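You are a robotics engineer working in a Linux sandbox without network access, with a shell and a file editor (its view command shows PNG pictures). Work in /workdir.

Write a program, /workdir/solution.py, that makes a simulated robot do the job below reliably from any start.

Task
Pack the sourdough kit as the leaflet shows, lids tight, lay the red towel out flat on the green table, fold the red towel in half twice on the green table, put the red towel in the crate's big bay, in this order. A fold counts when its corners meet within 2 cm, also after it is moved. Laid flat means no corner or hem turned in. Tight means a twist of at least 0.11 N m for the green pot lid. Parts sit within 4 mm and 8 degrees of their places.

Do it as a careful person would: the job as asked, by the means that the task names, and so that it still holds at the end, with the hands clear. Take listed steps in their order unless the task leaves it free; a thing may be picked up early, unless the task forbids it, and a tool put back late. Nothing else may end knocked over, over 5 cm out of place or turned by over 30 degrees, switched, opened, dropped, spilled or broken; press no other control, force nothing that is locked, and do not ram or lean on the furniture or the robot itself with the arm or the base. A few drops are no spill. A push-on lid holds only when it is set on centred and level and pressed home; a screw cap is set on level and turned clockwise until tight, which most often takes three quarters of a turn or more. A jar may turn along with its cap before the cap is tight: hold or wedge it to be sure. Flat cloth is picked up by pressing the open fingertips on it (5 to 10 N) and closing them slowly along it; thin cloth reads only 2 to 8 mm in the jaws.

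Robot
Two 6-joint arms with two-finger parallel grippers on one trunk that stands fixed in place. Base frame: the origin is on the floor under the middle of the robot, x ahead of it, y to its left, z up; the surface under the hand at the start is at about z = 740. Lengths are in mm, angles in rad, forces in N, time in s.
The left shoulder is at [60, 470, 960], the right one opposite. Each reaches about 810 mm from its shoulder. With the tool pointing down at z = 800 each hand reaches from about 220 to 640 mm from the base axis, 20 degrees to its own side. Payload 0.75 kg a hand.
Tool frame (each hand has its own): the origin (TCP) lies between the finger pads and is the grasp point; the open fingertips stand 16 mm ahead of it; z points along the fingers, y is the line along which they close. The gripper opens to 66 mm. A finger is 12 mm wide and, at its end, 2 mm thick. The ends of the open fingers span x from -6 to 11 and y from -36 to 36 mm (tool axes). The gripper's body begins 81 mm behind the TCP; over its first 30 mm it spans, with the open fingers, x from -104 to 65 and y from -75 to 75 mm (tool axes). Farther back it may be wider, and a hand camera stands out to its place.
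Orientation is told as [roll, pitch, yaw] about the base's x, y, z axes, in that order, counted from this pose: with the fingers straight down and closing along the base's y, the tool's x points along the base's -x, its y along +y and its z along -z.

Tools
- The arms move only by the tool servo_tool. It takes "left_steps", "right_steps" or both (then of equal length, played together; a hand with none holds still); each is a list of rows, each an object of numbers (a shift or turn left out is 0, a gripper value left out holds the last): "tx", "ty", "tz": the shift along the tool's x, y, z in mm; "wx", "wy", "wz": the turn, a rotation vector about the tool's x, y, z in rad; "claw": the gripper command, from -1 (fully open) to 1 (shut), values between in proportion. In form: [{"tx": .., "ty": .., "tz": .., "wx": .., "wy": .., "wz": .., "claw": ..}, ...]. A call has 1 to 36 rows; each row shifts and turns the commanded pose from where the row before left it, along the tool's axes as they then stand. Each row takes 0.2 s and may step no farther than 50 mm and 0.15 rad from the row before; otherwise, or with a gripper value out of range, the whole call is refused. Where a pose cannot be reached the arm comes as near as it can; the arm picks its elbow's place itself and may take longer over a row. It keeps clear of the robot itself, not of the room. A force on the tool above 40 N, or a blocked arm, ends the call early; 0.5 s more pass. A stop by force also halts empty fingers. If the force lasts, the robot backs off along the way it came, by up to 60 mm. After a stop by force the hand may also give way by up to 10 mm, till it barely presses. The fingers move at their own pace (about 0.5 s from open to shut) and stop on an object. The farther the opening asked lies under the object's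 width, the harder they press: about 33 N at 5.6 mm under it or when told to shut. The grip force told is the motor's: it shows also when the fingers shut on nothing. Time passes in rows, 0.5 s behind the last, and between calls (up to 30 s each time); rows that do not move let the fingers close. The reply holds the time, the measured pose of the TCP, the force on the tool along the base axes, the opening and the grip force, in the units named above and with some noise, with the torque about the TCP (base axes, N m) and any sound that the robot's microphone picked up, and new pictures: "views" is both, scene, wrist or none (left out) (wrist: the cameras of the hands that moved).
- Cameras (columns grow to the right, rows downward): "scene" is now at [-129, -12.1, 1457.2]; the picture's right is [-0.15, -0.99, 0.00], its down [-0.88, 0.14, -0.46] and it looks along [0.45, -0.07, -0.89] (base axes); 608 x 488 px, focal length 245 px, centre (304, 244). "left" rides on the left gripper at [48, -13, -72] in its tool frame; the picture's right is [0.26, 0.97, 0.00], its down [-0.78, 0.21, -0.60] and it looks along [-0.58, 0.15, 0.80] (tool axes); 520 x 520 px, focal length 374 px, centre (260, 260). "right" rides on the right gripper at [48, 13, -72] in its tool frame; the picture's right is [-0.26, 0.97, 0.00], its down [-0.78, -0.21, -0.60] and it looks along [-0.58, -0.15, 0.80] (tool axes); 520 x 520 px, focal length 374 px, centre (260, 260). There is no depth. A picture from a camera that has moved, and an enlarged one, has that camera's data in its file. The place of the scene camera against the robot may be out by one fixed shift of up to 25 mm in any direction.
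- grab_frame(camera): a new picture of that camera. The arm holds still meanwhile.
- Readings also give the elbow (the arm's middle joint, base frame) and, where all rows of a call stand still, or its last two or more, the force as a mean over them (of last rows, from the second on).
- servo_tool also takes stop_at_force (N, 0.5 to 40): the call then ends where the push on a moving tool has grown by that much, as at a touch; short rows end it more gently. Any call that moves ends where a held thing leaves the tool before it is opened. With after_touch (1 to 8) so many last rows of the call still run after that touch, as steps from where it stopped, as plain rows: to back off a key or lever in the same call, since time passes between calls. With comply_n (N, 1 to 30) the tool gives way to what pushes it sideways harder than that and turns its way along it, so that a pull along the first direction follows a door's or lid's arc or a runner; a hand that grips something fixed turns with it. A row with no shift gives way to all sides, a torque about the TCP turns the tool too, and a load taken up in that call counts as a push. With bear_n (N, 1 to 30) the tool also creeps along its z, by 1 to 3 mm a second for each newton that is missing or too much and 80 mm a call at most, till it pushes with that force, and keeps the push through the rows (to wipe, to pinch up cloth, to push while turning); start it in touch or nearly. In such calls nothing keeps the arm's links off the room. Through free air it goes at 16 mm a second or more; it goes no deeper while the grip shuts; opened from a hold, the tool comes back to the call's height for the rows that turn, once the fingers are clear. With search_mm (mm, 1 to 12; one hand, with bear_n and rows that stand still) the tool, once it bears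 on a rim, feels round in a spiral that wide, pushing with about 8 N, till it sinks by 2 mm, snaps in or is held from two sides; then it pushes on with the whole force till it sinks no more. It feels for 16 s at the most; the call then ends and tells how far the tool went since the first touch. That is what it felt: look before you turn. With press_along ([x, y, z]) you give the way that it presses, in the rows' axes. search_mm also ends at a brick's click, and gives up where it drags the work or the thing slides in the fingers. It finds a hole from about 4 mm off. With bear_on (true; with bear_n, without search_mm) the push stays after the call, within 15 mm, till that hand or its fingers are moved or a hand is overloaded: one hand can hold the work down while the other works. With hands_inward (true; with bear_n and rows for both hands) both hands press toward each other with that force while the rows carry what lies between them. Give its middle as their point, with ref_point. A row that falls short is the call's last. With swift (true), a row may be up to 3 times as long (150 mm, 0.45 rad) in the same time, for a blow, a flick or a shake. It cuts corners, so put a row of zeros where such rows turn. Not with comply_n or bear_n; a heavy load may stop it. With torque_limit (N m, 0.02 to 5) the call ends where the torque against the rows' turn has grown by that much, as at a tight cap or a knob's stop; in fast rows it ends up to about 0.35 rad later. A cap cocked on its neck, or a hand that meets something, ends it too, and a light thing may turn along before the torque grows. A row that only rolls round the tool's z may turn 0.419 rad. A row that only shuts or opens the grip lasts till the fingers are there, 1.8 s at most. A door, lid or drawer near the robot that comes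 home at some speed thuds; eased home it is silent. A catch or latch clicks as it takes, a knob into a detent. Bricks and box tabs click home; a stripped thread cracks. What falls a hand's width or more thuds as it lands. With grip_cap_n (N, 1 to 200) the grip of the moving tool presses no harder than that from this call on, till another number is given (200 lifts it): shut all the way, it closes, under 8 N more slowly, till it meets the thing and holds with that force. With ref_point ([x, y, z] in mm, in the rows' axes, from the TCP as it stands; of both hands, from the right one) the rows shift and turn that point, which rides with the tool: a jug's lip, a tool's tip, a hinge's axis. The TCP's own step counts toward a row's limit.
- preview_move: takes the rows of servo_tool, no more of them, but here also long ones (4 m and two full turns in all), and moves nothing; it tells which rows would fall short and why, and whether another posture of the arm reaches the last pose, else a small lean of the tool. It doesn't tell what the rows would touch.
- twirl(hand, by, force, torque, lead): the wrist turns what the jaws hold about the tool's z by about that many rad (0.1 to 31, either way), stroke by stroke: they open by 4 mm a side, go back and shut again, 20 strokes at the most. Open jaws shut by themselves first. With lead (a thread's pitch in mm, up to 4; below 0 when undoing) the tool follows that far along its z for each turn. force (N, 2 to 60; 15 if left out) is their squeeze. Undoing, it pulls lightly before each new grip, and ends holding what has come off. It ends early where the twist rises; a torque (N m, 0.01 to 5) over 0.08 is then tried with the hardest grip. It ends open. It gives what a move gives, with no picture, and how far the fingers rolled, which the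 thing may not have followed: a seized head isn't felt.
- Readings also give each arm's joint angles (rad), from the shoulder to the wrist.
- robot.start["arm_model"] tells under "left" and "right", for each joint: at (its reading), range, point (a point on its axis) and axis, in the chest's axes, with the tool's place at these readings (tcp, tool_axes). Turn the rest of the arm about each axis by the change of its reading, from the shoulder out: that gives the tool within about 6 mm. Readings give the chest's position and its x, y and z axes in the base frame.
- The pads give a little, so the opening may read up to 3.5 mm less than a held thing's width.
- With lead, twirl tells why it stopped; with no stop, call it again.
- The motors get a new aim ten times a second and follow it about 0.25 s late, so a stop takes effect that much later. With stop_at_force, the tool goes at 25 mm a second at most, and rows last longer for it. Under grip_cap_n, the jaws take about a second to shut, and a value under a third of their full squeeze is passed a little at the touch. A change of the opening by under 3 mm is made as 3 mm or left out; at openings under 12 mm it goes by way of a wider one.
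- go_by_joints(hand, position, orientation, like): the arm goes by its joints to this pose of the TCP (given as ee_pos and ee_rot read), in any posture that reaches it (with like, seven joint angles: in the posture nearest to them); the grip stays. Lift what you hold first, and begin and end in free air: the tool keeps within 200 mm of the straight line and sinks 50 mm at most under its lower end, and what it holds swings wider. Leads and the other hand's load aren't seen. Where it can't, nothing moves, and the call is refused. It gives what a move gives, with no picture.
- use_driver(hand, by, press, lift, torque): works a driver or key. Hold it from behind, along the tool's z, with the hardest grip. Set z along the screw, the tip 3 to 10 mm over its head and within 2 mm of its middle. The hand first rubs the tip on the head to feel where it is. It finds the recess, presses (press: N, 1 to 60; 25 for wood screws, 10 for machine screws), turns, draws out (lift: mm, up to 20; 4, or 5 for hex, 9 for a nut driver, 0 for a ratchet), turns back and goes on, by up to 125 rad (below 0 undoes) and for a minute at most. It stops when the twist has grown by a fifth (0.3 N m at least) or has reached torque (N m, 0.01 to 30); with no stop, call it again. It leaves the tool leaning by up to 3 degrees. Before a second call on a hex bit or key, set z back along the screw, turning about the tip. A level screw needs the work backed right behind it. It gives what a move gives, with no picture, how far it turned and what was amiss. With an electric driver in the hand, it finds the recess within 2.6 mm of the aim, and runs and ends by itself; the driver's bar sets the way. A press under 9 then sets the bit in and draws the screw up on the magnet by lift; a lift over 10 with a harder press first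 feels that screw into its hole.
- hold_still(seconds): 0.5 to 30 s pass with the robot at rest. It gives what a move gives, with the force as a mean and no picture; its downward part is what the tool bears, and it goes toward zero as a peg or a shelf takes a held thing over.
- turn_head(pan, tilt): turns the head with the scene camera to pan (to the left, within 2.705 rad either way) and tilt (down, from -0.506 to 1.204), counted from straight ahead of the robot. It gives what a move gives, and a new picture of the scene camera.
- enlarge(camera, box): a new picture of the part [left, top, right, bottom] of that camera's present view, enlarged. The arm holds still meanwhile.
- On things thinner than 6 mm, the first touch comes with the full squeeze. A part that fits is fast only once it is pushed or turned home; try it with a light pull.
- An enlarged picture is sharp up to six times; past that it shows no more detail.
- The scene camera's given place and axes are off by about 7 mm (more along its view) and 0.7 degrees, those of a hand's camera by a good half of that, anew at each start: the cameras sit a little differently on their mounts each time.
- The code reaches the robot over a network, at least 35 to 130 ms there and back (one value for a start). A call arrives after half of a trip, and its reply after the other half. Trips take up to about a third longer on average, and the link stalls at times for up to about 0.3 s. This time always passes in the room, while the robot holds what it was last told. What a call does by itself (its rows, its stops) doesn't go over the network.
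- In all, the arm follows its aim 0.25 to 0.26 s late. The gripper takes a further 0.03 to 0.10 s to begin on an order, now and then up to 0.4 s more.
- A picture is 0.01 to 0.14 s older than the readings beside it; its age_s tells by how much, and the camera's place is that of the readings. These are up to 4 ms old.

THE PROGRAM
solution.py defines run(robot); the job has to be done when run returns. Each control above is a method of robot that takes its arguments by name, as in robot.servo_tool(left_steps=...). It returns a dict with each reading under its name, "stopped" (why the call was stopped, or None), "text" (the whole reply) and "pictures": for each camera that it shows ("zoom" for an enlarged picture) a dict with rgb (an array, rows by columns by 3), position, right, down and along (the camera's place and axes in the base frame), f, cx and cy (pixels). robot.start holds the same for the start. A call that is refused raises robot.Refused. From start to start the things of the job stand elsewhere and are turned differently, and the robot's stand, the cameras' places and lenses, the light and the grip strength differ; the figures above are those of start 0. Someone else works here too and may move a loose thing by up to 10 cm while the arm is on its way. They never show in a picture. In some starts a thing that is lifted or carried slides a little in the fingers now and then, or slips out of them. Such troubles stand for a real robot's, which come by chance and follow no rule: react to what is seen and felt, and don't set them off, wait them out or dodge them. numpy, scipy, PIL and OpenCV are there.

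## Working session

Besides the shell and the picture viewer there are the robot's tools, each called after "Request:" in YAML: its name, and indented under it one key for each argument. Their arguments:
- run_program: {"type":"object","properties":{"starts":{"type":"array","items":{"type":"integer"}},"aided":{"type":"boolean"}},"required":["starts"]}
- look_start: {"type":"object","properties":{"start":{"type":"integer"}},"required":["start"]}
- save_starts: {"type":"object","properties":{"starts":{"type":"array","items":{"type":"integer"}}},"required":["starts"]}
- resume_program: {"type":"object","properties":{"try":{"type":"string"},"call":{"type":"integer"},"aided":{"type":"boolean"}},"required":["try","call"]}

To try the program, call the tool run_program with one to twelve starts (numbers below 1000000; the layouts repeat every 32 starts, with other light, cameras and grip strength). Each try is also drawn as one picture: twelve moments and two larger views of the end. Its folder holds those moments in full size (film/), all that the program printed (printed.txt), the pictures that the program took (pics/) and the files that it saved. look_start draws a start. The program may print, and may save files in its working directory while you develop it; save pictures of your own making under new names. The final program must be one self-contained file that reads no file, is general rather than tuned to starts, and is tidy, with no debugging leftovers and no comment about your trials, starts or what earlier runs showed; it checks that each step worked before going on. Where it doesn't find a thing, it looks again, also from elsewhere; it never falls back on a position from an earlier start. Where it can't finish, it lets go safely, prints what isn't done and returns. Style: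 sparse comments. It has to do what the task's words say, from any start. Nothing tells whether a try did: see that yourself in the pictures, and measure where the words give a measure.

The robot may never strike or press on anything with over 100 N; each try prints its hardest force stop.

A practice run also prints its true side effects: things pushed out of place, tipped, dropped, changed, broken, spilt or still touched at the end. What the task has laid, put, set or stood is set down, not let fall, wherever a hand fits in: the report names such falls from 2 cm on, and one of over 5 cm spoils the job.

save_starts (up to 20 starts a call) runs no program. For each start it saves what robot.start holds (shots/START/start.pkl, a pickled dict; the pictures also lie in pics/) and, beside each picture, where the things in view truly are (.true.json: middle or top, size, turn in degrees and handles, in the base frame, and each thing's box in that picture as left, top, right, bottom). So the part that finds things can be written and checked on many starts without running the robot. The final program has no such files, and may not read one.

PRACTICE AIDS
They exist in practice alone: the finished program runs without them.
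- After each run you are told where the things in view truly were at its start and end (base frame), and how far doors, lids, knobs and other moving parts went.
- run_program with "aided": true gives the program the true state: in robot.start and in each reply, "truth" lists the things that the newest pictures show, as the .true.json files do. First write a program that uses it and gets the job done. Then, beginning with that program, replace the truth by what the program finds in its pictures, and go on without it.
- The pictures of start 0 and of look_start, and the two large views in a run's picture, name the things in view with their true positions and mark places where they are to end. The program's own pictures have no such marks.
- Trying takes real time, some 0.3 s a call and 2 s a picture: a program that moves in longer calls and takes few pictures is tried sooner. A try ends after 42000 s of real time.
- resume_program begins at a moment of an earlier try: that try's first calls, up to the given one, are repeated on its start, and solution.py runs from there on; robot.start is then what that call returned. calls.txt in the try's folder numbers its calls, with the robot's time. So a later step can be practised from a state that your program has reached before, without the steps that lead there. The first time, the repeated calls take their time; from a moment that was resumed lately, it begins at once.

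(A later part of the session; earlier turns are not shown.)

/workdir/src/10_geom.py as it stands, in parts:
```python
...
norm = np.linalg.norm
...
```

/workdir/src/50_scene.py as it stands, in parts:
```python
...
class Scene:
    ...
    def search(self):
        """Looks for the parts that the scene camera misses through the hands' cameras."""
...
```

```bash
cd /workdir; cat > dev/t143.py <<'E'
import glob,re,ast,numpy as np
for f in sorted(glob.glob('runs/0[345]*/out.txt')):
    if int(f[5:8])<35: continue
    L=open(f).read().splitlines()
    def g(x):
        c=np.array(ast.literal_eval(re.search(r'(\[\[.*?\]\])',x).group(1)),float); return int(max(np.linalg.norm(a-b) for a in c for b in c)),c
    for i,l in enumerate(L):
        if 'CLOTH towed' in l:
            pre=[x for x in L[:i] if 'CLOTH' in x]; post=[k for k in range(i+1,len(L)-1) if 'look area' in L[k]]
            if pre and post and 'CLOTH' in L[post[0]+1]:
                k=post[0]; G,c=g(L[k+1])
                print(f[5:-8],l.split()[0],g(pre[-1])[0],'->',G,re.search(r'area.*?\]',L[k]).group(0),np.int32(c-c.mean(0)).tolist(),[x.split('raised')[1] for x in L[:i] if 'raised' in x][-1:])
E
python3 dev/t143.py; for r in 049 050 051 052 053 054; do echo == $r; grep -h "pinch\|raised\|TROUBLE\|VARIANT\|stopped" runs/${r}_start2/out.txt | cut -c1-170; done; for s in 114 119 123 96; do echo == $s; awk '/CHECKPOINT fold2/{f=1} /TOWEL TROUBLE/{f=0} f' runs/048_start$s/out.txt | grep "pinch\|raised\|TROUBLE\|look" | cut -c1-110; done
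```

```text
035_start0 410 17 -> 12 area 0.276 flaw 11.4 [202.  188.9 201.  191.8] [[-1, 1, 0], [-4, 0, 0], [0, -2, 0], [7, 0, 0]] []
035_start2 382 20 -> 13 area 0.260 flaw 9.5 [201.3 185.9 186.2 187.5] [[3, 2, 5], [0, 0, 4], [-2, -3, -6], [0, 1, -3]] []
035_start4 406 14 -> 7 area 0.260 flaw 9.1 [197.3 181.  200.1 183. ] [[0, 0, 0], [0, 1, 2], [-2, -3, -1], [1, 2, -1]] []
037_start64 1061 16 -> 12 area 0.262 flaw 8.2 [203.6 178.9 198.5 184.6] [[0, 0, 0], [0, 0, 6], [-3, -1, -5], [5, 2, -1]] [" [('right', 4.2)]"]
037_start65 1248 21 -> 9 area 0.267 flaw 8.4 [195.9 185.7 199.9 189.3] [[2, 3, 2], [-3, -4, 2], [-3, 0, -5], [4, 1, 1]] [" [('right', 3.2)]"]
037_start68 1434 20 -> 13 area 0.273 flaw 8.8 [199.7 185.1 205.9 190.6] [[-6, 2, 1], [2, -2, 4], [-3, -1, -5], [6, 1, 0]] [" [('right', 4.2)]"]
037_start78 1011 18 -> 34 area 0.224 flaw 41.4 [119.4 197.8 238.3 181.6] [[5, 4, 11], [-3, -13, -17], [-3, 4, 0], [2, 5, 7]] [" [('right', 2.3)]"]
037_start79 1115 33 -> 37 area 0.254 flaw 10.0 [207.6 162.7 196.  190.1] [[2, 16, 0], [-2, 9, -3], [4, -20, 6], [-4, -5, -3]] [" [('right', 4.3)]"]
038_start89 934 22 -> 11 area 0.278 flaw 10.3 [200.8 185.8 201.  201.4] [[2, 1, 0], [0, 0, 1], [-5, -4, -2], [3, 1, 0]] [" [('right', 3.9)]"]
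039_start12 509 35 -> 34 area 0.286 flaw 12.9 [206.  189.5 206.3 204.2] [[9, 7, 4], [-6, -5, -9], [-15, -9, -1], [13, 7, 6]] [" [('right', 3.0)]"]
039_start18 353 24 -> 18 area 0.250 flaw 10.4 [197.4 170.8 195.3 191.2] [[-2, -6, -6], [0, 8, 0], [1, 8, 1], [1, -10, 3]] [" [('right', 3.0)]"]
039_start3 462 31 -> 62 area 0.283 flaw 28.8 [223.3 191.3 206.6 181.5] [[11, 13, -3], [6, 9, -4], [-29, -32, 4], [10, 10, 2]] [" [('right', 3.2)]"]
048_start114 1133 24 -> 13 area 0.261 flaw 8.3 [184.4 183.2 203.3 192.5] [[5, 3, -1], [-3, -3, -6], [-4, -1, 6], [2, 1, 1]] [" [('right', 4.8)]"]
048_start119 1020 17 -> 18 area 0.266 flaw 15.3 [204.9 171.1 197.3 196.1] [[0, 5, 0], [1, -12, 5], [-5, 3, -2], [4, 4, -1]] [" [('right', 3.6)]"]
048_start123 1258 20 -> 26 area 0.260 flaw 8.9 [195.  175.7 204.6 188.1] [[-5, -2, -8], [1, 5, -6], [-6, 2, 1], [10, -4, 13]] [" [('right', 4.6)]"]
048_start96 966 17 -> 9 area 0.273 flaw 14.2 [204.1 180.1 203.7 194.5] [[1, 2, 1], [-3, -1, 2], [-3, -3, -2], [5, 1, -1]] [" [('right', 4.2)]"]
== 049
18 595s pinch left [505.9 154.  742. ] lean 17 [-1.3 -2.1  0.5] 7.5 50.0 20
18 595s pinch right [381.3  95.4 742. ] lean 33 [2.8 3.8 0.5] 5.2 50.0 20
19 597s   raised [('left', 3.2), ('right', 5.2)]
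== 050
9 577s pinch left [511.9 159.4 742. ] lean 17 [-1.3 -0.4  0.7] 7.8 50.0 20
9 577s pinch right [387.9 101.  742. ] lean 33 [-0.   1.   0.3] 5.5 50.0 20
10 579s   raised [('left', 5.8), ('right', 2.9)]
== 051
9 577s pinch left [511.9 159.4 742. ] lean 17 [-1.3 -0.4  0.7] 7.8 50.0 20
9 577s pinch right [387.9 101.  742. ] lean 33 [-0.   1.   0.3] 5.5 50.0 20
10 579s   raised [('left', 5.8), ('right', 2.9)]
26 617s pinch right [308.6  41.2 742. ] lean 8 [-9.8  6.  -1.4] 5.5 50 9
27 619s   ! servo_tool {'stopped': 'stopped in row 4 (right hand): the held thing left the tool; the commanded pose is now the measured one'}
27 619s   raised [('right', 0.0)]
== 052
9 577s pinch left [511.9 159.4 742. ] lean 17 [-1.5  0.3  0.6] 7.2 50.0 20
9 577s pinch right [387.9 101.  742. ] lean 33 [1.2 0.2 0.3] 5.2 50.0 20
10 579s   raised [('left', 5.2), ('right', 4.9)]
28 615s pinch left [316.6  45.2 742. ] lean 8 [-8.  -4.8  0.3] 3.5 50 9
29 617s   raised [('left', 2.3)]
29 617s VARIANT missed
40 635s pinch left [323.2  45.8 742. ] lean 7 [-7.1 -7.5 -0.2] 2.0 55 9
41 637s   raised [('left', 2.0)]
41 637s VARIANT missed
52 655s pinch left [340.5  42.2 742. ] lean 5 [-6.4 -8.6  1.8] 8.1 61 9
53 657s   raised [('left', 3.5)]
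58 664s VARIANT 0 4.1
64 672s VARIANT 30 3.5
69 680s VARIANT 0 2.6
84 702s pinch right [312.9  57.  742. ] lean 8 [-8.3  3.7 -2.3] 5.5 50 9
85 704s   raised [('right', 2.0)]
85 704s VARIANT missed
96 723s pinch right [331.5  52.4 742. ] lean 7 [-8.1  7.1 -1.9] 6.1 55 9
97 724s   raised [('right', 2.0)]
97 724s VARIANT missed
108 744s pinch right [355.7  49.3 742. ] lean 5 [-9.5  5.2 -0.8] 3.2 61 9
109 746s   raised [('right', 2.0)]
109 746s VARIANT missed
115 754s VARIANT missed
== 053
9 577s pinch left [512.7 157.6 742. ] lean 17 [-2.9 -0.6  0.7] 7.2 50.0 20
9 577s pinch right [388.8  99.2 742. ] lean 33 [-0.2  1.3  0.4] 5.5 50.0 20
10 579s   raised [('left', 2.6), ('right', 2.9)]
13 586s pinch left [512.7 157.6 742. ] lean 17 [-0.2  1.   1. ] 10.7 50.0 23
14 588s   raised [('left', 10.1), ('right', 2.9)]
30 625s pinch right [320.4  52.2 742. ] lean 16 [-4.5  1.6  0.2] 2.0 47 9
31 626s   raised [('right', 2.0)]
31 626s VARIANT 0 16 31 2.0
40 639s   ! servo_tool {'stopped': 'stopped in row 16 (right hand): the force on the tool passed its limit at 40 N (the readings are from after the stop); the commanded p
41 642s pinch right [317.5   6.4 742. ] lean 20 [-21.7  -3.6  -2.1] 2.0 25.2 9
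42 643s   raised [('right', 2.0)]
42 643s VARIANT -45 20 28 2.0
51 658s pinch right [320.4  97.2 742. ] lean 16 [-8.5  2.9 -2.7] 2.3 47 9
52 659s   raised [('right', 2.0)]
52 659s VARIANT 45 16 31 2.0
61 673s   ! servo_tool {'stopped': 'stopped in row 21 (right hand): the force on the tool passed its limit at 40 N (the readings are from after the stop); the commanded p
62 675s pinch right [325.2  53.5 742. ] lean 16 [-27.7  -2.5  -2.8] 2.9 4.9 9
63 677s   raised [('right', 2.3)]
63 677s VARIANT 0 16 36 2.3
72 690s   ! servo_tool {'stopped': 'stopped in row 19 (right hand): the force on the tool passed its limit at 40 N (the readings are from after the stop); the commanded p
73 692s pinch right [322.3   7.7 742. ] lean 20 [-24.8  -0.5  -1.3] 2.0 14.8 9
74 694s   raised [('right', 2.0)]
74 694s VARIANT -45 20 33 2.0
83 708s pinch right [320.4  97.2 742. ] lean 23 [-2.6 -1.6 -2.3] 2.0 47 9
84 710s   raised [('right', 2.0)]
84 710s VARIANT 45 23 31 2.0
== 054
9 577s pinch left [511.9 159.4 742. ] lean 17 [-0.8  0.5  0.6] 4.3 50.0 20
9 577s pinch right [387.9 101.  742. ] lean 33 [-0.6  1.   0.2] 7.5 50.0 20
10 579s   raised [('left', 4.1), ('right', 3.5)]
26 616s pinch right [332.1  42.5 742. ] lean 12 [-8.6  8.  -1.9] 6.4 53 9
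27 617s   raised [('right', 4.1)]
27 617s VARIANT 0 12 37 4.1
== 114
1125 1622s   look area 0.248 flaw 8.6 [177.  194.4 175.5 193.9] [[288, -49], [482, -53], [483, 121], [290, 127
1130 1636s pinch right [320.1  38.9 742. ] lean 8 [-8.6  5.5  1. ] 7.1 50 9
1131 1637s   raised [('right', 4.8)]
1147 1654s   look area 0.261 flaw 8.3 [184.4 183.2 203.3 192.5] [[365, -496], [534, -427], [460, -238], [290, 
1161 1674s   look area 0.269 flaw 6.8 [187.3 185.9 206.6 194.4] [[373, -504], [546, -434], [468, -243], [296, 
1165 1688s pinch right [ 356.4 -332.6  742. ] lean 0 [-15.8  -3.9   6.8] 4.2 33.7 9
1166 1690s   raised [('right', 2.7)]
1179 1707s   look area 0.208 flaw 41.0 [192.9 161.  217.8 119.8] [[315, -49], [468, -98], [498, 117], [379, 13
1181 1707s   look area 0.208 flaw 40.4 [194.2 160.5 216.1 119.5] [[314, -49], [467, -98], [498, 115], [380, 13
1184 1723s pinch right [374.3 -46.1 742. ] lean 0 [-7.5  4.6  0.9] 2.2 50.0 9
1185 1724s   raised [('right', 2.2)]
1189 1730s   look area 0.300 flaw 42.2 [129.6 307.4 137.7 323.4] [[482, -109], [788, -136], [790, 1], [467, 19
1193 1738s   look area 0.469 flaw 138.7 [312.6 311.7 538.2 161.1] [[615, -182], [926, -199], [465, 77], [343, 
1195 1738s   look area 0.469 flaw 138.9 [317.9 306.3 537.7 162.4] [[621, -182], [926, -199], [465, 77], [343, 
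1198 1750s pinch left [365.1  13.8 742. ] lean 0 [-2.9 -3.9  1.6] 4.6 50.0 9
1199 1751s   raised [('left', 3.6)]
1210 1762s   look area 0.411 flaw 36.4 [202.1 204.5 478.4 221.7] [[646, -3], [788, -150], [793, 328], [615, 19
1214 1771s   look area 0.468 flaw 56.4 [317.  111.9 348.9 340.1] [[541, -173], [608, -84], [622, 264], [341, 7
1219 1778s   look area 0.469 flaw 75.4 [145.1 253.3 454.7 308. ] [[434, -29], [628, -191], [617, 263], [359, 9
1222 1789s pinch right [471.2 -19.8 742. ] lean 8 [-8.9  9.8  1.9] 2.7 50.0 9
1223 1791s   raised [('right', 2.7)]
1230 1798s   look area 0.810 flaw 17.3 [331.3 272.3 551.1 278.7] [[529, -136], [788, -222], [793, 328], [548, 
1234 1807s   look area 0.715 flaw 35.3 [324.1 308.3 346.6 299.8] [[321, -133], [629, -145], [643, 201], [343, 
1240 1816s   look area 0.696 flaw 21.5 [321.  309.3 350.5 265.1] [[321, -132], [630, -147], [607, 201], [342, 
1242 1816s   look area 0.697 flaw 21.8 [321.  309.6 350.6 264.5] [[321, -132], [630, -147], [607, 201], [342, 
1248 1828s pinch left [392.3 149.6 742. ] lean 0 [2.3 0.4 0.7] 3.6 50.0 9
1248 1828s pinch right [372.8 -90.6 742. ] lean 0 [-3.5  1.8 -0.3] 2.7 50.0 9
1249 1830s   raised [('left', 3.5), ('right', 2.5)]
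1269 1866s   look area 0.871 flaw 14.4 [358.3 344.7 362.1 330.2] [[258, -146], [602, -153], [605, 208], [275, 
1271 1866s   look area 0.871 flaw 14.4 [358.1 344.7 362.3 330.1] [[258, -146], [602, -153], [605, 208], [275, 
1277 1878s pinch left [561.3 160.3 742. ] lean 22 [5.2 6.  2.8] 2.5 50.0 9
1277 1878s pinch right [ 556.8 -108.1  742. ] lean 22 [ 5.6 -4.7  1.9] 2.4 50.0 9
1278 1880s   raised [('left', 2.2), ('right', 2.2)]
1294 1907s   look area 0.977 flaw 7.2 [389.9 335.5 397.  351.7] [[275, -138], [610, -152], [636, 243], [284, 2
1303 1927s   look area 0.986 flaw 6.8 [388.9 340.7 399.3 352.4] [[274, -137], [614, -153], [638, 244], [286, 2
1312 1945s   look area 0.990 flaw 6.2 [391.7 343.1 396.1 352.4] [[273, -134], [615, -151], [635, 244], [283, 2
1314 1945s   look area 0.987 flaw 6.2 [391.2 342.8 395.6 352. ] [[272, -134], [614, -151], [634, 243], [282, 2
1320 1963s pinch left [461.  232.2 742. ] lean 0 [-0.5 -0.9  0.1] 6.9 38 9
1320 1963s pinch right [ 447.2 -125.2  742. ] lean 0 [-0.7  0.2 -0.1] 6.2 38 9
1321 1965s   raised [('left', 2.2), ('right', 2.2)]
1337 1997s   look area 0.490 flaw 10.5 [398.5 166.9 395.3 174.7] [[459, -79], [607, -3], [445, 356], [287, 280
1345 2016s   look area 0.487 flaw 6.8 [398.7 169.6 387.4 174.8] [[457, -79], [605, 3], [444, 356], [286, 281]]
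1347 2016s   look area 0.489 flaw 6.9 [399.3 169.1 387.9 175.5] [[458, -79], [606, 3], [445, 356], [286, 281]]
1353 2034s pinch left [506.2 162.9 742. ] lean 17 [ 0.8 -0.7  2.5] 9.4 50.0 20
1353 2034s pinch right [384.9 101.5 742. ] lean 33 [1.3 3.9 3.3] 6.6 50.0 20
1354 2035s   raised [('left', 5.0), ('right', 5.7)]
1370 2062s   look area 0.260 flaw 13.9 [177.9 197.6 184.9 204. ] [[289, -45], [486, -47], [486, 137], [282, 13
== 119
1011 1411s   look area 0.245 flaw 5.4 [176. 197. 176. 192.] [[287, -46], [483, -52], [481, 123], [290, 129]] [
1016 1424s pinch right [319.5  40.9 742. ] lean 8 [-9.7  8.9  0.8] 7.5 50 9
1017 1426s   raised [('right', 3.6)]
1034 1445s   look area 0.266 flaw 15.3 [204.9 171.1 197.3 196.1] [[366, -424], [537, -442], [587, -251], [393,
1048 1466s   look area 0.275 flaw 11.8 [208.2 191.1 198.9 186.3] [[374, -430], [564, -451], [585, -253], [401,
1051 1478s pinch right [ 453.8 -259.5  742. ] lean 0 [-4.6  4.1  6.1] 10.2 50.0 9
1052 1479s   raised [('right', 9.9)]
1065 1494s   look area 0.271 flaw 48.3 [196.9 147.4 287.9 194.1] [[324, -123], [471, -130], [502, 155], [326, 
1067 1494s   look area 0.271 flaw 113.9 [319.6 252.7 211.  197.5] [[325, -246], [481, -47], [500, 162], [324, 
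1070 1510s pinch right [ 382.6 -112.5  742. ] lean 0 [-5.1  2.  -0.5] 3.0 50.0 9
1071 1511s   raised [('right', 3.0)]
1075 1516s   look area 0.462 flaw 33.1 [216.9 305.3 191.8 339.7] [[477, -154], [782, -167], [781, 23], [443, 5
1079 1524s   look area 0.471 flaw 1382.7 [1634.3  218.4  112.4 1801.9] [[483, -111], [694, -169], [705, -57], 
1081 1524s   look area 0.471 flaw 1420.2 [1671.6  215.8  110.5 1843.5] [[483, -111], [691, -168], [709, -59], 
1084 1536s pinch left [360.5  57.2 742. ] lean 0 [-5.5 -2.3  0.1] 3.6 50.0 9
1085 1537s   raised [('left', 3.3)]
1098 1551s   look area 0.309 flaw 22.7 [157.6 200.6 464.2 212.9] [[634, 14], [781, -121], [779, 342], [654, 17
1102 1559s   look area 0.528 flaw 84.4 [141.4 304.  562.6 299.4] [[397, -16], [620, -222], [617, 340], [409, 1
1107 1567s   look area 0.505 flaw 67.2 [145.2 274.7 493.7 281.8] [[403, -3], [633, -155], [607, 337], [405, 14
1110 1578s pinch right [424.1  15.6 742. ] lean 6 [-8.9  8.1  0.1] 3.0 50.0 9
1111 1580s   raised [('right', 3.0)]
1118 1587s   look area 0.976 flaw 18.1 [466.9 250.9 648.3 270.4] [[539, -175], [782, -237], [779, 411], [537, 
1122 1596s   look area 0.852 flaw 42.5 [388.6 318.3 388.8 308.7] [[288, -136], [606, -144], [620, 244], [311, 
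1127 1603s   look area 0.860 flaw 24.0 [387.4 329.1 393.2 272.6] [[287, -136], [616, -145], [585, 246], [312, 
1129 1603s   look area 0.860 flaw 23.8 [387.4 329.1 393.1 272.9] [[287, -136], [616, -145], [585, 246], [312, 
1135 1615s pinch left [349.1 202.9 742. ] lean 0 [ 0.5  0.9 -0.2] 2.4 50.0 9
1135 1615s pinch right [337.7 -94.1 742. ] lean 0 [-1.7  1.2 -0.4] 3.0 50.0 9
1136 1616s   raised [('left', 2.4), ('right', 3.0)]
1150 1646s   look area 0.993 flaw 11.3 [391.8 357.3 394.3 348.8] [[275, -152], [633, -145], [622, 248], [274, 
1159 1667s   look area 0.995 flaw 9.1 [394.9 357.1 392.  349.3] [[277, -157], [634, -144], [620, 247], [271, 2
1168 1687s   look area 0.994 flaw 9.0 [394.1 357.3 390.3 349.4] [[277, -157], [634, -143], [620, 246], [270, 2
1170 1687s   look area 0.991 flaw 9.0 [393.5 356.8 389.8 348.9] [[277, -156], [633, -143], [619, 246], [270, 2
1176 1704s pinch left [441.6 223.5 742. ] lean 0 [0.9 0.5 0.2] 2.4 38 9
1176 1704s pinch right [ 458.4 -131.6  742. ] lean 0 [-2.   0.2 -0.5] 2.4 38 9
1177 1705s   raised [('left', 2.4), ('right', 2.4)]
1193 1737s   look area 0.496 flaw 10.3 [396.  178.3 403.8 165.1] [[448, -82], [613, -14], [438, 349], [289, 27
1201 1751s   look area 0.495 flaw 11.1 [393.6 178.5 404.  166. ] [[448, -80], [613, -14], [441, 351], [291, 28
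1484 2234s   look area 0.248 flaw 7.0 [176.9 194.9 175.4 194.9] [[285, -47], [480, -47], [479, 127], [285, 129
1489 2247s pinch right [316.5  41.  742. ] lean 8 [-6.5  4.6  1.8] 1.8 50 9
1490 2248s   raised [('right', 1.8)]
1490 2248s TROUBLE the fingers miss the folded towel
1501 2256s   look area 0.249 flaw 9.7 [175.1 195.9 176.6 197.8] [[294, -48], [490, -44], [490, 131], [292, 126
1506 2269s pinch right [329.7  39.3 742. ] lean 7 [-8.3  4.7  0.4] 2.4 55 9
1507 2271s   raised [('right', 2.1)]
1507 2271s TROUBLE the fingers miss the folded towel
== 123
1249 1812s   look area 0.246 flaw 10.5 [173.5 189.5 182.  197.4] [[277, -41], [465, -61], [473, 120], [276, 13
1254 1825s pinch right [307.7  45.9 742. ] lean 8 [-5.7  3.5  1. ] 8.0 50 9
1255 1827s   raised [('right', 4.6)]
1272 1845s   look area 0.260 flaw 8.9 [195.  175.7 204.6 188.1] [[410, -517], [572, -449], [504, -256], [334, 
1286 1864s   look area 0.269 flaw 7.4 [198.7 181.1 207.5 189.3] [[418, -526], [585, -456], [513, -261], [342, 
1289 1876s pinch right [ 402.9 -344.1  742. ] lean 0 [-3.5 -0.5  6.1] 7.6 50.0 9
1290 1877s   raised [('right', 3.0)]
1303 1894s   look area 0.228 flaw 32.4 [222.2 155.4 250.   90.8] [[268, -3], [386, -104], [490, 122], [411, 16
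1305 1894s   look area 0.228 flaw 32.5 [221.4 156.2 251.8  90.7] [[268, -2], [385, -106], [490, 122], [411, 16
1308 1908s pinch right [326.1 -22.4 742. ] lean 0 [-7.2  5.   0.9] 4.2 50.0 9
1309 1910s   raised [('right', 4.2)]
1313 1915s   look area 0.159 flaw 82.1 [285.4 317.6 175.   70.5] [[471, -95], [788, -114], [788, 60], [733, 16
1317 1923s   look area 0.296 flaw 28.0 [310.  163.  260.2 163.2] [[587, -175], [708, -67], [474, 45], [322, -1
1319 1923s   look area 0.296 flaw 27.8 [309.5 163.2 260.  162.7] [[586, -175], [708, -67], [474, 45], [323, -1
1322 1934s pinch left [358.2 -53.7 742. ] lean 14 [6.1 1.6 2.1] 9.9 50.0 9
1323 1935s   raised [('left', 9.5)]
1334 1945s   look area 0.161 flaw 9.4 [121.  134.3 303.6 160. ] [[666, 24], [788, -31], [789, 271], [695, 142]
1338 1954s   look area 0.390 flaw 36.4 [220.4 142.  433.8 249.4] [[496, -121], [630, -168], [598, 264], [423, 
1345 1966s   look area 0.422 flaw 56.9 [202.3 363.6 201.5 301.1] [[434, -48], [788, 34], [789, 235], [503, 141
1349 1974s   look area 0.441 flaw 142.8 [287.9 435.4 342.7 537.2] [[221, -158], [620, 15], [894, 221], [375, 8
1351 1974s   look area 0.441 flaw 142.5 [286.  436.  342.8 539.5] [[220, -157], [620, 16], [895, 221], [373, 8
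1354 1985s pinch right [438.2   2.8 742. ] lean 14 [ 7.5 -3.9  2.3] 11.8 50.0 9
1355 1986s   raised [('right', 11.8)]
1367 1997s   look area 0.113 flaw 11.0 [124.  113.3 273.8 109.4] [[695, -88], [787, -153], [788, 119], [724, 3
1371 2006s   look area 0.378 flaw 94.5 [231.5 167.9 407.4 278.2] [[473, -186], [626, -117], [610, 289], [477, 
1378 2018s   look area 0.125 flaw 27.4 [ 93.5 147.8 148.9 207.7] [[651, -12], [788, -68], [788, 80], [582, 51]
1382 2027s   look area 0.243 flaw 40.8 [245.8 159.2 204.9 105.6] [[499, -176], [647, -119], [516, 37], [411, 5
1384 2027s   look area 0.244 flaw 41.3 [247.3 159.2 202.9 104.7] [[499, -178], [646, -116], [514, 38], [411, 5
1387 2037s pinch left [408.2  62.2 742. ] lean 0 [-6.  -5.3 -1.9] 8.0 50.0 9
1388 2038s   raised [('left', 8.0)]
1395 2045s   look area 0.054 flaw 14.4 [  0.5  96.7 192.7 148.6] [[714, -26], [788, -89], [788, 103], [715, -2
1399 2054s   look area 0.340 flaw 98.6 [242.4 162.3 387.  237.4] [[472, -155], [631, -122], [668, 262], [512, 
1406 2067s   look area 0.167 flaw 889.6 [1201.   281.3  147.6  889.8] [[507, 46], [788, 46], [788, 194], [1652
1410 2075s   look area 0.263 flaw 42.8 [258.4 116.8 327.5  86.5] [[380, 57], [386, -58], [685, 76], [625, 139]
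1412 2075s   look area 0.263 flaw 43.2 [258.2 117.9 327.5  84.9] [[380, 57], [387, -60], [684, 78], [625, 139]
1415 2086s pinch right [361.   -3.7 742. ] lean 0 [ 0.7 -1.9 -0.4] 3.0 50.0 9
1416 2087s   raised [('right', 2.7)]
1430 2100s   look area 0.089 flaw 10.1 [ 57.8 104.2 226.4 136.7] [[714, 77], [788, 4], [789, 230], [694, 132]]
1434 2109s   look area 0.443 flaw 57.6 [185.  206.5 528.  311.9] [[494, -59], [613, -228], [653, 298], [408, 1
1439 2116s   look area 0.455 flaw 61.5 [154.  230.1 502.  291.3] [[479, -58], [624, -236], [636, 264], [411, 7
1442 2127s pinch left [461.4  78.2 742. ] lean 0 [-6.2 -6.9 -0.5] 2.7 50.0 9
1443 2128s   raised [('left', 2.7)]
1449 2134s   look area 0.306 flaw 29.1 [ 96.5 213.5 314.1 243.6] [[605, 176], [788, 66], [789, 380], [573, 267
1453 2143s   look area 0.388 flaw 23.4 [461.1 269.2  96.4 250. ] [[627, -120], [600, 146], [547, 226], [298, 2
1460 2156s   look area 0.388 flaw 40.0 [288.  340.3 211.6 178. ] [[452, -9], [788, 46], [789, 258], [613, 229]
1464 2164s   look area 0.317 flaw 66.5 [235.4 265.5  67.6 387.9] [[448, -68], [672, 74], [662, 141], [277, 93]
1466 2164s   look area 0.317 flaw 65.2 [233.9 264.7  68.8 385.7] [[448, -68], [672, 73], [662, 141], [279, 93]
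1469 2174s pinch right [392.5  65.7 742. ] lean 28 [-5.2  4.2  3.2] 6.5 50.0 9
1470 2176s   raised [('right', 4.6)]
1483 2189s   look area 0.198 flaw 18.5 [ 75.5 164.7 321.4 203.8] [[664, -74], [787, -184], [788, 137], [640, -
1487 2197s   look area 0.408 flaw 41.3 [351.8 327.3 213.4 222.2] [[343, 1], [592, -210], [617, 1], [616, 223]]
1492 2204s   look area 0.428 flaw 33.7 [346.1 344.9 213.7 200.5] [[333, 32], [605, -180], [631, 31], [616, 231
1495 2215s pinch right [411.6   6.2 742. ] lean 4 [-8.3  7.6  0.1] 3.0 50.0 9
1496 2216s   raised [('right', 2.7)]
1504 2224s   look area 0.453 flaw 126.1 [175.4 259.3 544.2 301.7] [[562, -62], [787, -191], [789, 352], [618, 
1508 2233s   look area 0.487 flaw 31.2 [256.  320.6 307.7 173.9] [[308, -24], [594, -171], [634, 133], [466, 1
1515 2245s   look area 0.351 flaw 33.4 [177.4 270.  149.  347.7] [[521, -148], [787, -191], [788, -42], [444, 
== 96
957 1279s   look area 0.249 flaw 6.4 [178.4 193.9 180.  193.1] [[289, -47], [482, -31], [465, 147], [273, 130]
962 1292s pinch right [312.5  44.4 742. ] lean 8 [-8.6  3.9  0.1] 4.4 50 9
963 1294s   raised [('right', 4.2)]
980 1314s   look area 0.273 flaw 14.2 [204.1 180.1 203.7 194.5] [[375, -472], [552, -510], [604, -313], [414, 
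994 1334s   look area 0.282 flaw 13.9 [207.4 183.  207.1 197.1] [[384, -479], [563, -518], [615, -318], [422, 
997 1346s pinch right [ 475.8 -315.6  742. ] lean 0 [-5.1  9.2  6.1] 4.4 50.0 9
998 1348s   raised [('right', 3.4)]
1011 1364s   look area 0.230 flaw 132.3 [189.6 139.  422.9 256.8] [[288, -72], [421, -115], [545, 288], [377, 
1013 1364s   look area 0.230 flaw 133.1 [189.8 139.8 422.5 259.3] [[287, -74], [421, -114], [545, 289], [376, 
1016 1379s pinch right [366.8 -47.2 742. ] lean 0 [-8.3  8.1  1.3] 3.6 50.0 9
1017 1380s   raised [('right', 3.6)]
1021 1386s   look area 0.049 flaw 28.6 [128.4 143.6  98.3  24.5] [[642, -47], [781, -84], [782, 14], [759, 5]]
1025 1395s   look area 0.209 flaw 27.5 [249.5  77.2 248.2 120. ] [[555, -145], [605, -86], [407, 64], [333, -3
1027 1395s   look area 0.209 flaw 27.7 [249.5  77.  248.7 120. ] [[555, -145], [605, -86], [407, 64], [333, -3
1030 1406s pinch left [375.8  10.5 742. ] lean 0 [-4.6 -7.5  2.8] 4.2 50.0 9
1031 1407s   raised [('left', 4.0)]
1042 1423s   look area 0.222 flaw 238.1 [588.9 129.7 252.3 345.6] [[469, -168], [594, -205], [625, 45], [657, 
1049 1436s   look area 0.179 flaw 31.9 [107.  169.5 152.5 258.2] [[613, -25], [782, -11], [783, 140], [541, 52
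1053 1445s   look area 0.246 flaw 36.1 [281.9 116.3 386.6 129.7] [[317, 23], [348, -88], [703, 65], [583, 116]
1055 1445s   look area 0.246 flaw 39.4 [279.6 116.6 392.4 135.8] [[317, 23], [349, -88], [709, 67], [581, 115]
1058 1456s pinch right [354.4 -26.6 742. ] lean 0 [ 4.4 -1.8  0.5] 6.1 50.0 9
1059 1457s   raised [('right', 6.1)]
1072 1474s   look area 0.200 flaw 177.3 [273.  144.2 482.7 294.8] [[526, -183], [645, -102], [606, 378], [557,
1079 1487s   look area 0.087 flaw 16.1 [ 63.7 143.3 110.5 138.4] [[647, -26], [781, -75], [782, 34], [644, 37]
1083 1497s   look area 0.197 flaw 26.9 [281.5  83.9 372.9 110.4] [[570, -112], [651, -89], [339, 115], [316, 7
1085 1497s   look area 0.198 flaw 27.2 [284.2  82.4 373.7 110.4] [[572, -112], [651, -89], [339, 115], [315, 7
1088 1509s pinch left [355.   35.7 742. ] lean 0 [-1.  -1.9  2.4] 7.3 50.0 9
1089 1510s   raised [('left', 4.2)]
1101 1527s   look area 0.218 flaw 31.4 [303.5  59.4 325.  118.6] [[593, -123], [651, -107], [599, 213], [492, 
1108 1540s   look area 0.204 flaw 18.5 [122.1 209.6 189.6 149.6] [[582, 58], [782, -5], [784, 184], [635, 168]
1112 1549s   look area 0.397 flaw 86.9 [202.2 371.  194.8 429.5] [[283, -117], [618, 44], [728, 204], [316, 82
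1114 1549s   look area 0.397 flaw 84.4 [202.6 371.1 192.5 427.3] [[284, -117], [618, 44], [725, 204], [315, 82
1117 1559s pinch right [319.3 -26.4 742. ] lean 0 [ 0.7 -2.  -1. ] 2.7 50.0 9
1118 1561s   raised [('right', 2.5)]
1127 1570s   look area 0.299 flaw 16.1 [150.2 193.5 439.9 218.5] [[625, -37], [781, -152], [785, 287], [658, 1
1131 1579s   look area 0.530 flaw 101.3 [440.9 358.9 232.8 310.2] [[322, -11], [620, -211], [628, 21], [600, 3
1136 1586s   look area 0.536 flaw 35.2 [330.6 362.5 342.6 139.7] [[319, -12], [634, -192], [625, 149], [525, 2
1139 1597s pinch right [391.8 -16.7 742. ] lean 0 [-9.   7.  -0.7] 3.1 50.0 9
1140 1598s   raised [('right', 2.9)]
1146 1604s   look area 0.632 flaw 120.0 [249.4 287.5 656.4 351.6] [[519, -87], [780, -207], [786, 449], [610, 
1150 1613s   look area 0.533 flaw 41.4 [220.7 310.7 383.8 233.8] [[304, -68], [600, -160], [618, 223], [404, 1
1157 1626s   look area 0.384 flaw 1030.0 [1777.5 1027.6  235.2  704.4] [[1787, -443], [780, -239], [782, -4], 
1161 1634s   look area 0.386 flaw 41.8 [346.   91.5 397.  177.4] [[679, -168], [718, -86], [379, 121], [352, -
1163 1634s   look area 0.386 flaw 41.9 [346.6  92.  398.5 178.4] [[680, -169], [717, -85], [377, 122], [353, -
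1166 1644s pinch left [355.8  29.  742. ] lean 0 [4.4 2.5 1.4] 8.8 50.0 9
1167 1646s   raised [('left', 8.2)]
1180 1659s   look area 0.361 flaw 28.6 [ 45.6 194.8 525.  419.7] [[619, -62], [780, -172], [785, 352], [598, -
1184 1667s   look area 0.530 flaw 107.2 [483.1 321.5 179.6 395.5] [[342, -18], [609, -198], [616, -19], [620, 
1189 1674s   look area 0.550 flaw 97.9 [479.8 337.7 302.  269.5] [[337, -30], [617, -219], [621, 82], [628, 35
1192 1684s pinch left [483.3 128.1 742. ] lean 0 [-4.3 -7.6  0.4] 2.5 50.0 9
1193 1686s   raised [('left', 2.5)]
1199 1692s   look area 0.052 flaw 20.4 [100.3 163.4  67.4  62. ] [[633, 343], [785, 283], [785, 350], [728, 37
1203 1700s   look area 0.319 flaw 85.8 [188.  277.9 430.4 171.7] [[485, 30], [625, -209], [611, 220], [440, 21
1210 1714s   look area 0.059 flaw 66.2 [103.9 161.7 157.1 138.9] [[621, -34], [782, -22], [783, 134], [711, 15
1214 1723s   look area 0.258 flaw 80.6 [127.9 217.9 417.9 209.6] [[392, 43], [325, -163], [661, 85], [462, 151
1216 1723s   look area 0.258 flaw 79.2 [112.4 216.2 436.4 227. ] [[392, 43], [326, -162], [677, 97], [453, 137
1219 1733s pinch right [381.9 -33.1 742. ] lean 0 [ 4.5 -4.  -0.9] 2.3 50.0 9
1220 1735s   raised [('right', 2.3)]
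1228 1742s   look area 0.119 flaw 13.4 [ 62.5 146.9 172.7 152.4] [[653, 239], [784, 172], [785, 345], [639, 30
1232 1751s   look area 0.291 flaw 111.3 [181.  269.1 412.8 165.8] [[481, 12], [626, -214], [601, 197], [435, 1
1239 1764s   look area 0.288 flaw 69.3 [211.7 283.6 247.5 170.1] [[497, -178], [780, -193], [782, 53], [625, -
1243 1772s   look area 0.283 flaw 112.6 [253.6 462.8 127.  189.5] [[212, -63], [657, -190], [622, -68], [452, 
1245 1772s   look area 0.284 flaw 112.2 [252.9 462.8 127.6 190.2] [[212, -62], [657, -191], [623, -68], [452, 
1245 1772s TROUBLE the towel cannot be reached
1252 1782s   look area 0.297 flaw 31.1 [162.4 254.8 268.6 165.5] [[541, -126], [780, -215], [782, 53], [622, 1
1256 1791s   look area 0.314 flaw 133.1 [298.1 576.7 267.4  95.9] [[176, -73], [741, -187], [540, -11], [455, 
1258 1791s   look area 0.314 flaw 133.1 [297.7 578.4 267.9  97.3] [[176, -72], [743, -188], [541, -12], [454, 
1258 1791s TROUBLE the towel cannot be reached
1270 1800s   look area 0.308 flaw 112.3 [242.3 296.4 326.5 311.5] [[430, -124], [720, -186], [489, 44], [196, 
1272 1800s   look area 0.308 flaw 111.9 [241.4 297.  326.4 311.1] [[429, -124], [720, -186], [489, 44], [196, 
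1275 1816s pinch left [477.5   6.7 742. ] lean 14 [8.1 5.8 2.8] 5.0 50.0 9
1276 1817s   raised [('left', 2.7)]
1280 1822s   look area 0.083 flaw 15.4 [ 61.  148.8  91.8 174.5] [[634, 21], [782, 9], [783, 101], [610, 77]] 
1284 1831s   look area 0.308 flaw 73.8 [343.5 187.1 288.8 197.9] [[235, -31], [422, -35], [665, 119], [486, 20
1286 1831s   look area 0.308 flaw 73.8 [343.7 191.8 281.7 193.6] [[235, -31], [427, -35], [661, 120], [486, 20
1289 1842s pinch right [378.6  13.  742. ] lean 0 [ 2.5 -3.8 -1.3] 2.3 50.0 9
1290 1844s   raised [('right', 2.3)]
1298 1851s   look area 0.217 flaw 22.7 [116.7 185.2 325.2 150.9] [[650, 215], [783, 86], [786, 412], [658, 332
1302 1860s   look area 0.388 flaw 24.4 [436.7 172.9 217.2 208.9] [[558, -178], [630, -20], [597, 193], [390, 2
1309 1873s   look area 0.220 flaw 24.6 [124.1 187.7 207.7 205.8] [[607, -141], [780, -215], [782, -7], [577, -
1313 1882s   look area 0.288 flaw 58.1 [345.4  93.8 304.1 216.4] [[560, -161], [647, -126], [397, 45], [223, -
1315 1882s   look area 0.288 flaw 57.6 [343.6  94.4 304.3 216.1] [[559, -161], [647, -127], [397, 45], [224, -
1318 1894s pinch left [328.2 -70.5 742. ] lean 14 [-5.9 -5.   2.8] 3.8 50.0 9
1319 1895s   raised [('left', 3.6)]
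1330 1911s   look area 0.269 flaw 55.1 [382.2 108.7 224.4 181.7] [[557, -153], [624, -67], [629, 156], [457, 2
1337 1925s   look area 0.423 flaw 48.1 [228.8 151.  388.6 242.3] [[635, 0], [782, -35], [785, 353], [581, 223]
1341 1933s   look area 0.397 flaw 65.0 [303.  221.1 368.4 233.3] [[186, 93], [371, -27], [693, 151], [467, 207
1343 1933s   look area 0.398 flaw 65.3 [303.2 221.1 368.9 233.6] [[186, 93], [371, -27], [694, 151], [467, 207
1346 1945s pinch right [278.3  91.9 742. ] lean 14 [-10.2   3.9   1.2] 2.1 50.0 9
1347 1946s   raised [('right', 2.1)]
1352 1952s   look area 0.248 flaw 13.9 [ 54.  223.4 321.  249.3] [[581, 92], [782, -4], [785, 316], [616, 132]
1356 1961s   look area 0.328 flaw 78.6 [297.8 115.3 339.7 289.3] [[562, -163], [597, -53], [600, 286], [394, 8
1363 1974s   look area 0.452 flaw 30.7 [265.4 286.2 259.8 198.5] [[495, -246], [779, -273], [782, -13], [584, 
1367 1982s   look area 0.330 flaw 111.5 [237.7 110.3 494.5 256.5] [[594, -178], [669, -97], [231, 132], [378, 
1369 1982s   look area 0.329 flaw 119.9 [240.2 108.4 500.8 266.7] [[598, -180], [667, -96], [224, 136], [380, 
1372 1992s pinch left [350.   24.3 742. ] lean 0 [-4.9 -5.1  1.2] 2.9 50.0 9
1373 1994s   raised [('left', 2.7)]
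1383 2003s   look area 0.313 flaw 24.4 [ 62.9 225.6 425.4 275.8] [[611, 36], [781, -112], [785, 313], [610, 99
1387 2012s   look area 0.411 flaw 29.7 [375.7 205.1 225.9 319.9] [[597, -203], [598, 1], [602, 227], [329, 60]
1392 2019s   look area 0.439 flaw 71.7 [409.5 379.2  70.7 319.7] [[631, -208], [602, 169], [597, 240], [328, 6
1395 2030s pinch right [451.7  17.2 742. ] lean 12 [-11.2  12.2   1.5] 3.8 50.0 9
1396 2031s   raised [('right', 3.6)]
1402 2038s   look area 0.247 flaw 19.5 [ 78.5 209.3 280.3 241.2] [[575, -185], [780, -230], [782, 49], [604, -
1406 2046s   look area 0.288 flaw 37.4 [401.  210.9 103.  218.3] [[339, -105], [549, -126], [610, -43], [627, 
1413 2059s   look area 0.043 flaw 20.3 [128.3  66.6 156.8  30.4] [[732, -174], [780, -220], [781, -63], [755, 
1417 2068s   look area 0.195 flaw 39.0 [141.7 270.  148.3 156.8] [[354, -128], [621, -169], [547, -41], [398, 
1419 2068s   look area 0.195 flaw 37.9 [142.5 268.5 147.6 157.7] [[355, -128], [620, -170], [547, -41], [398, 
1422 2079s pinch left [390.5 -36.8 742. ] lean 14 [4.6 1.6 2.9] 2.5 50.0 9
1423 2081s   raised [('left', 2.5)]
1431 2088s   look area 0.311 flaw 33.7 [146.1 264.9 336.5 230.5] [[523, -185], [780, -249], [783, 86], [624, -
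```

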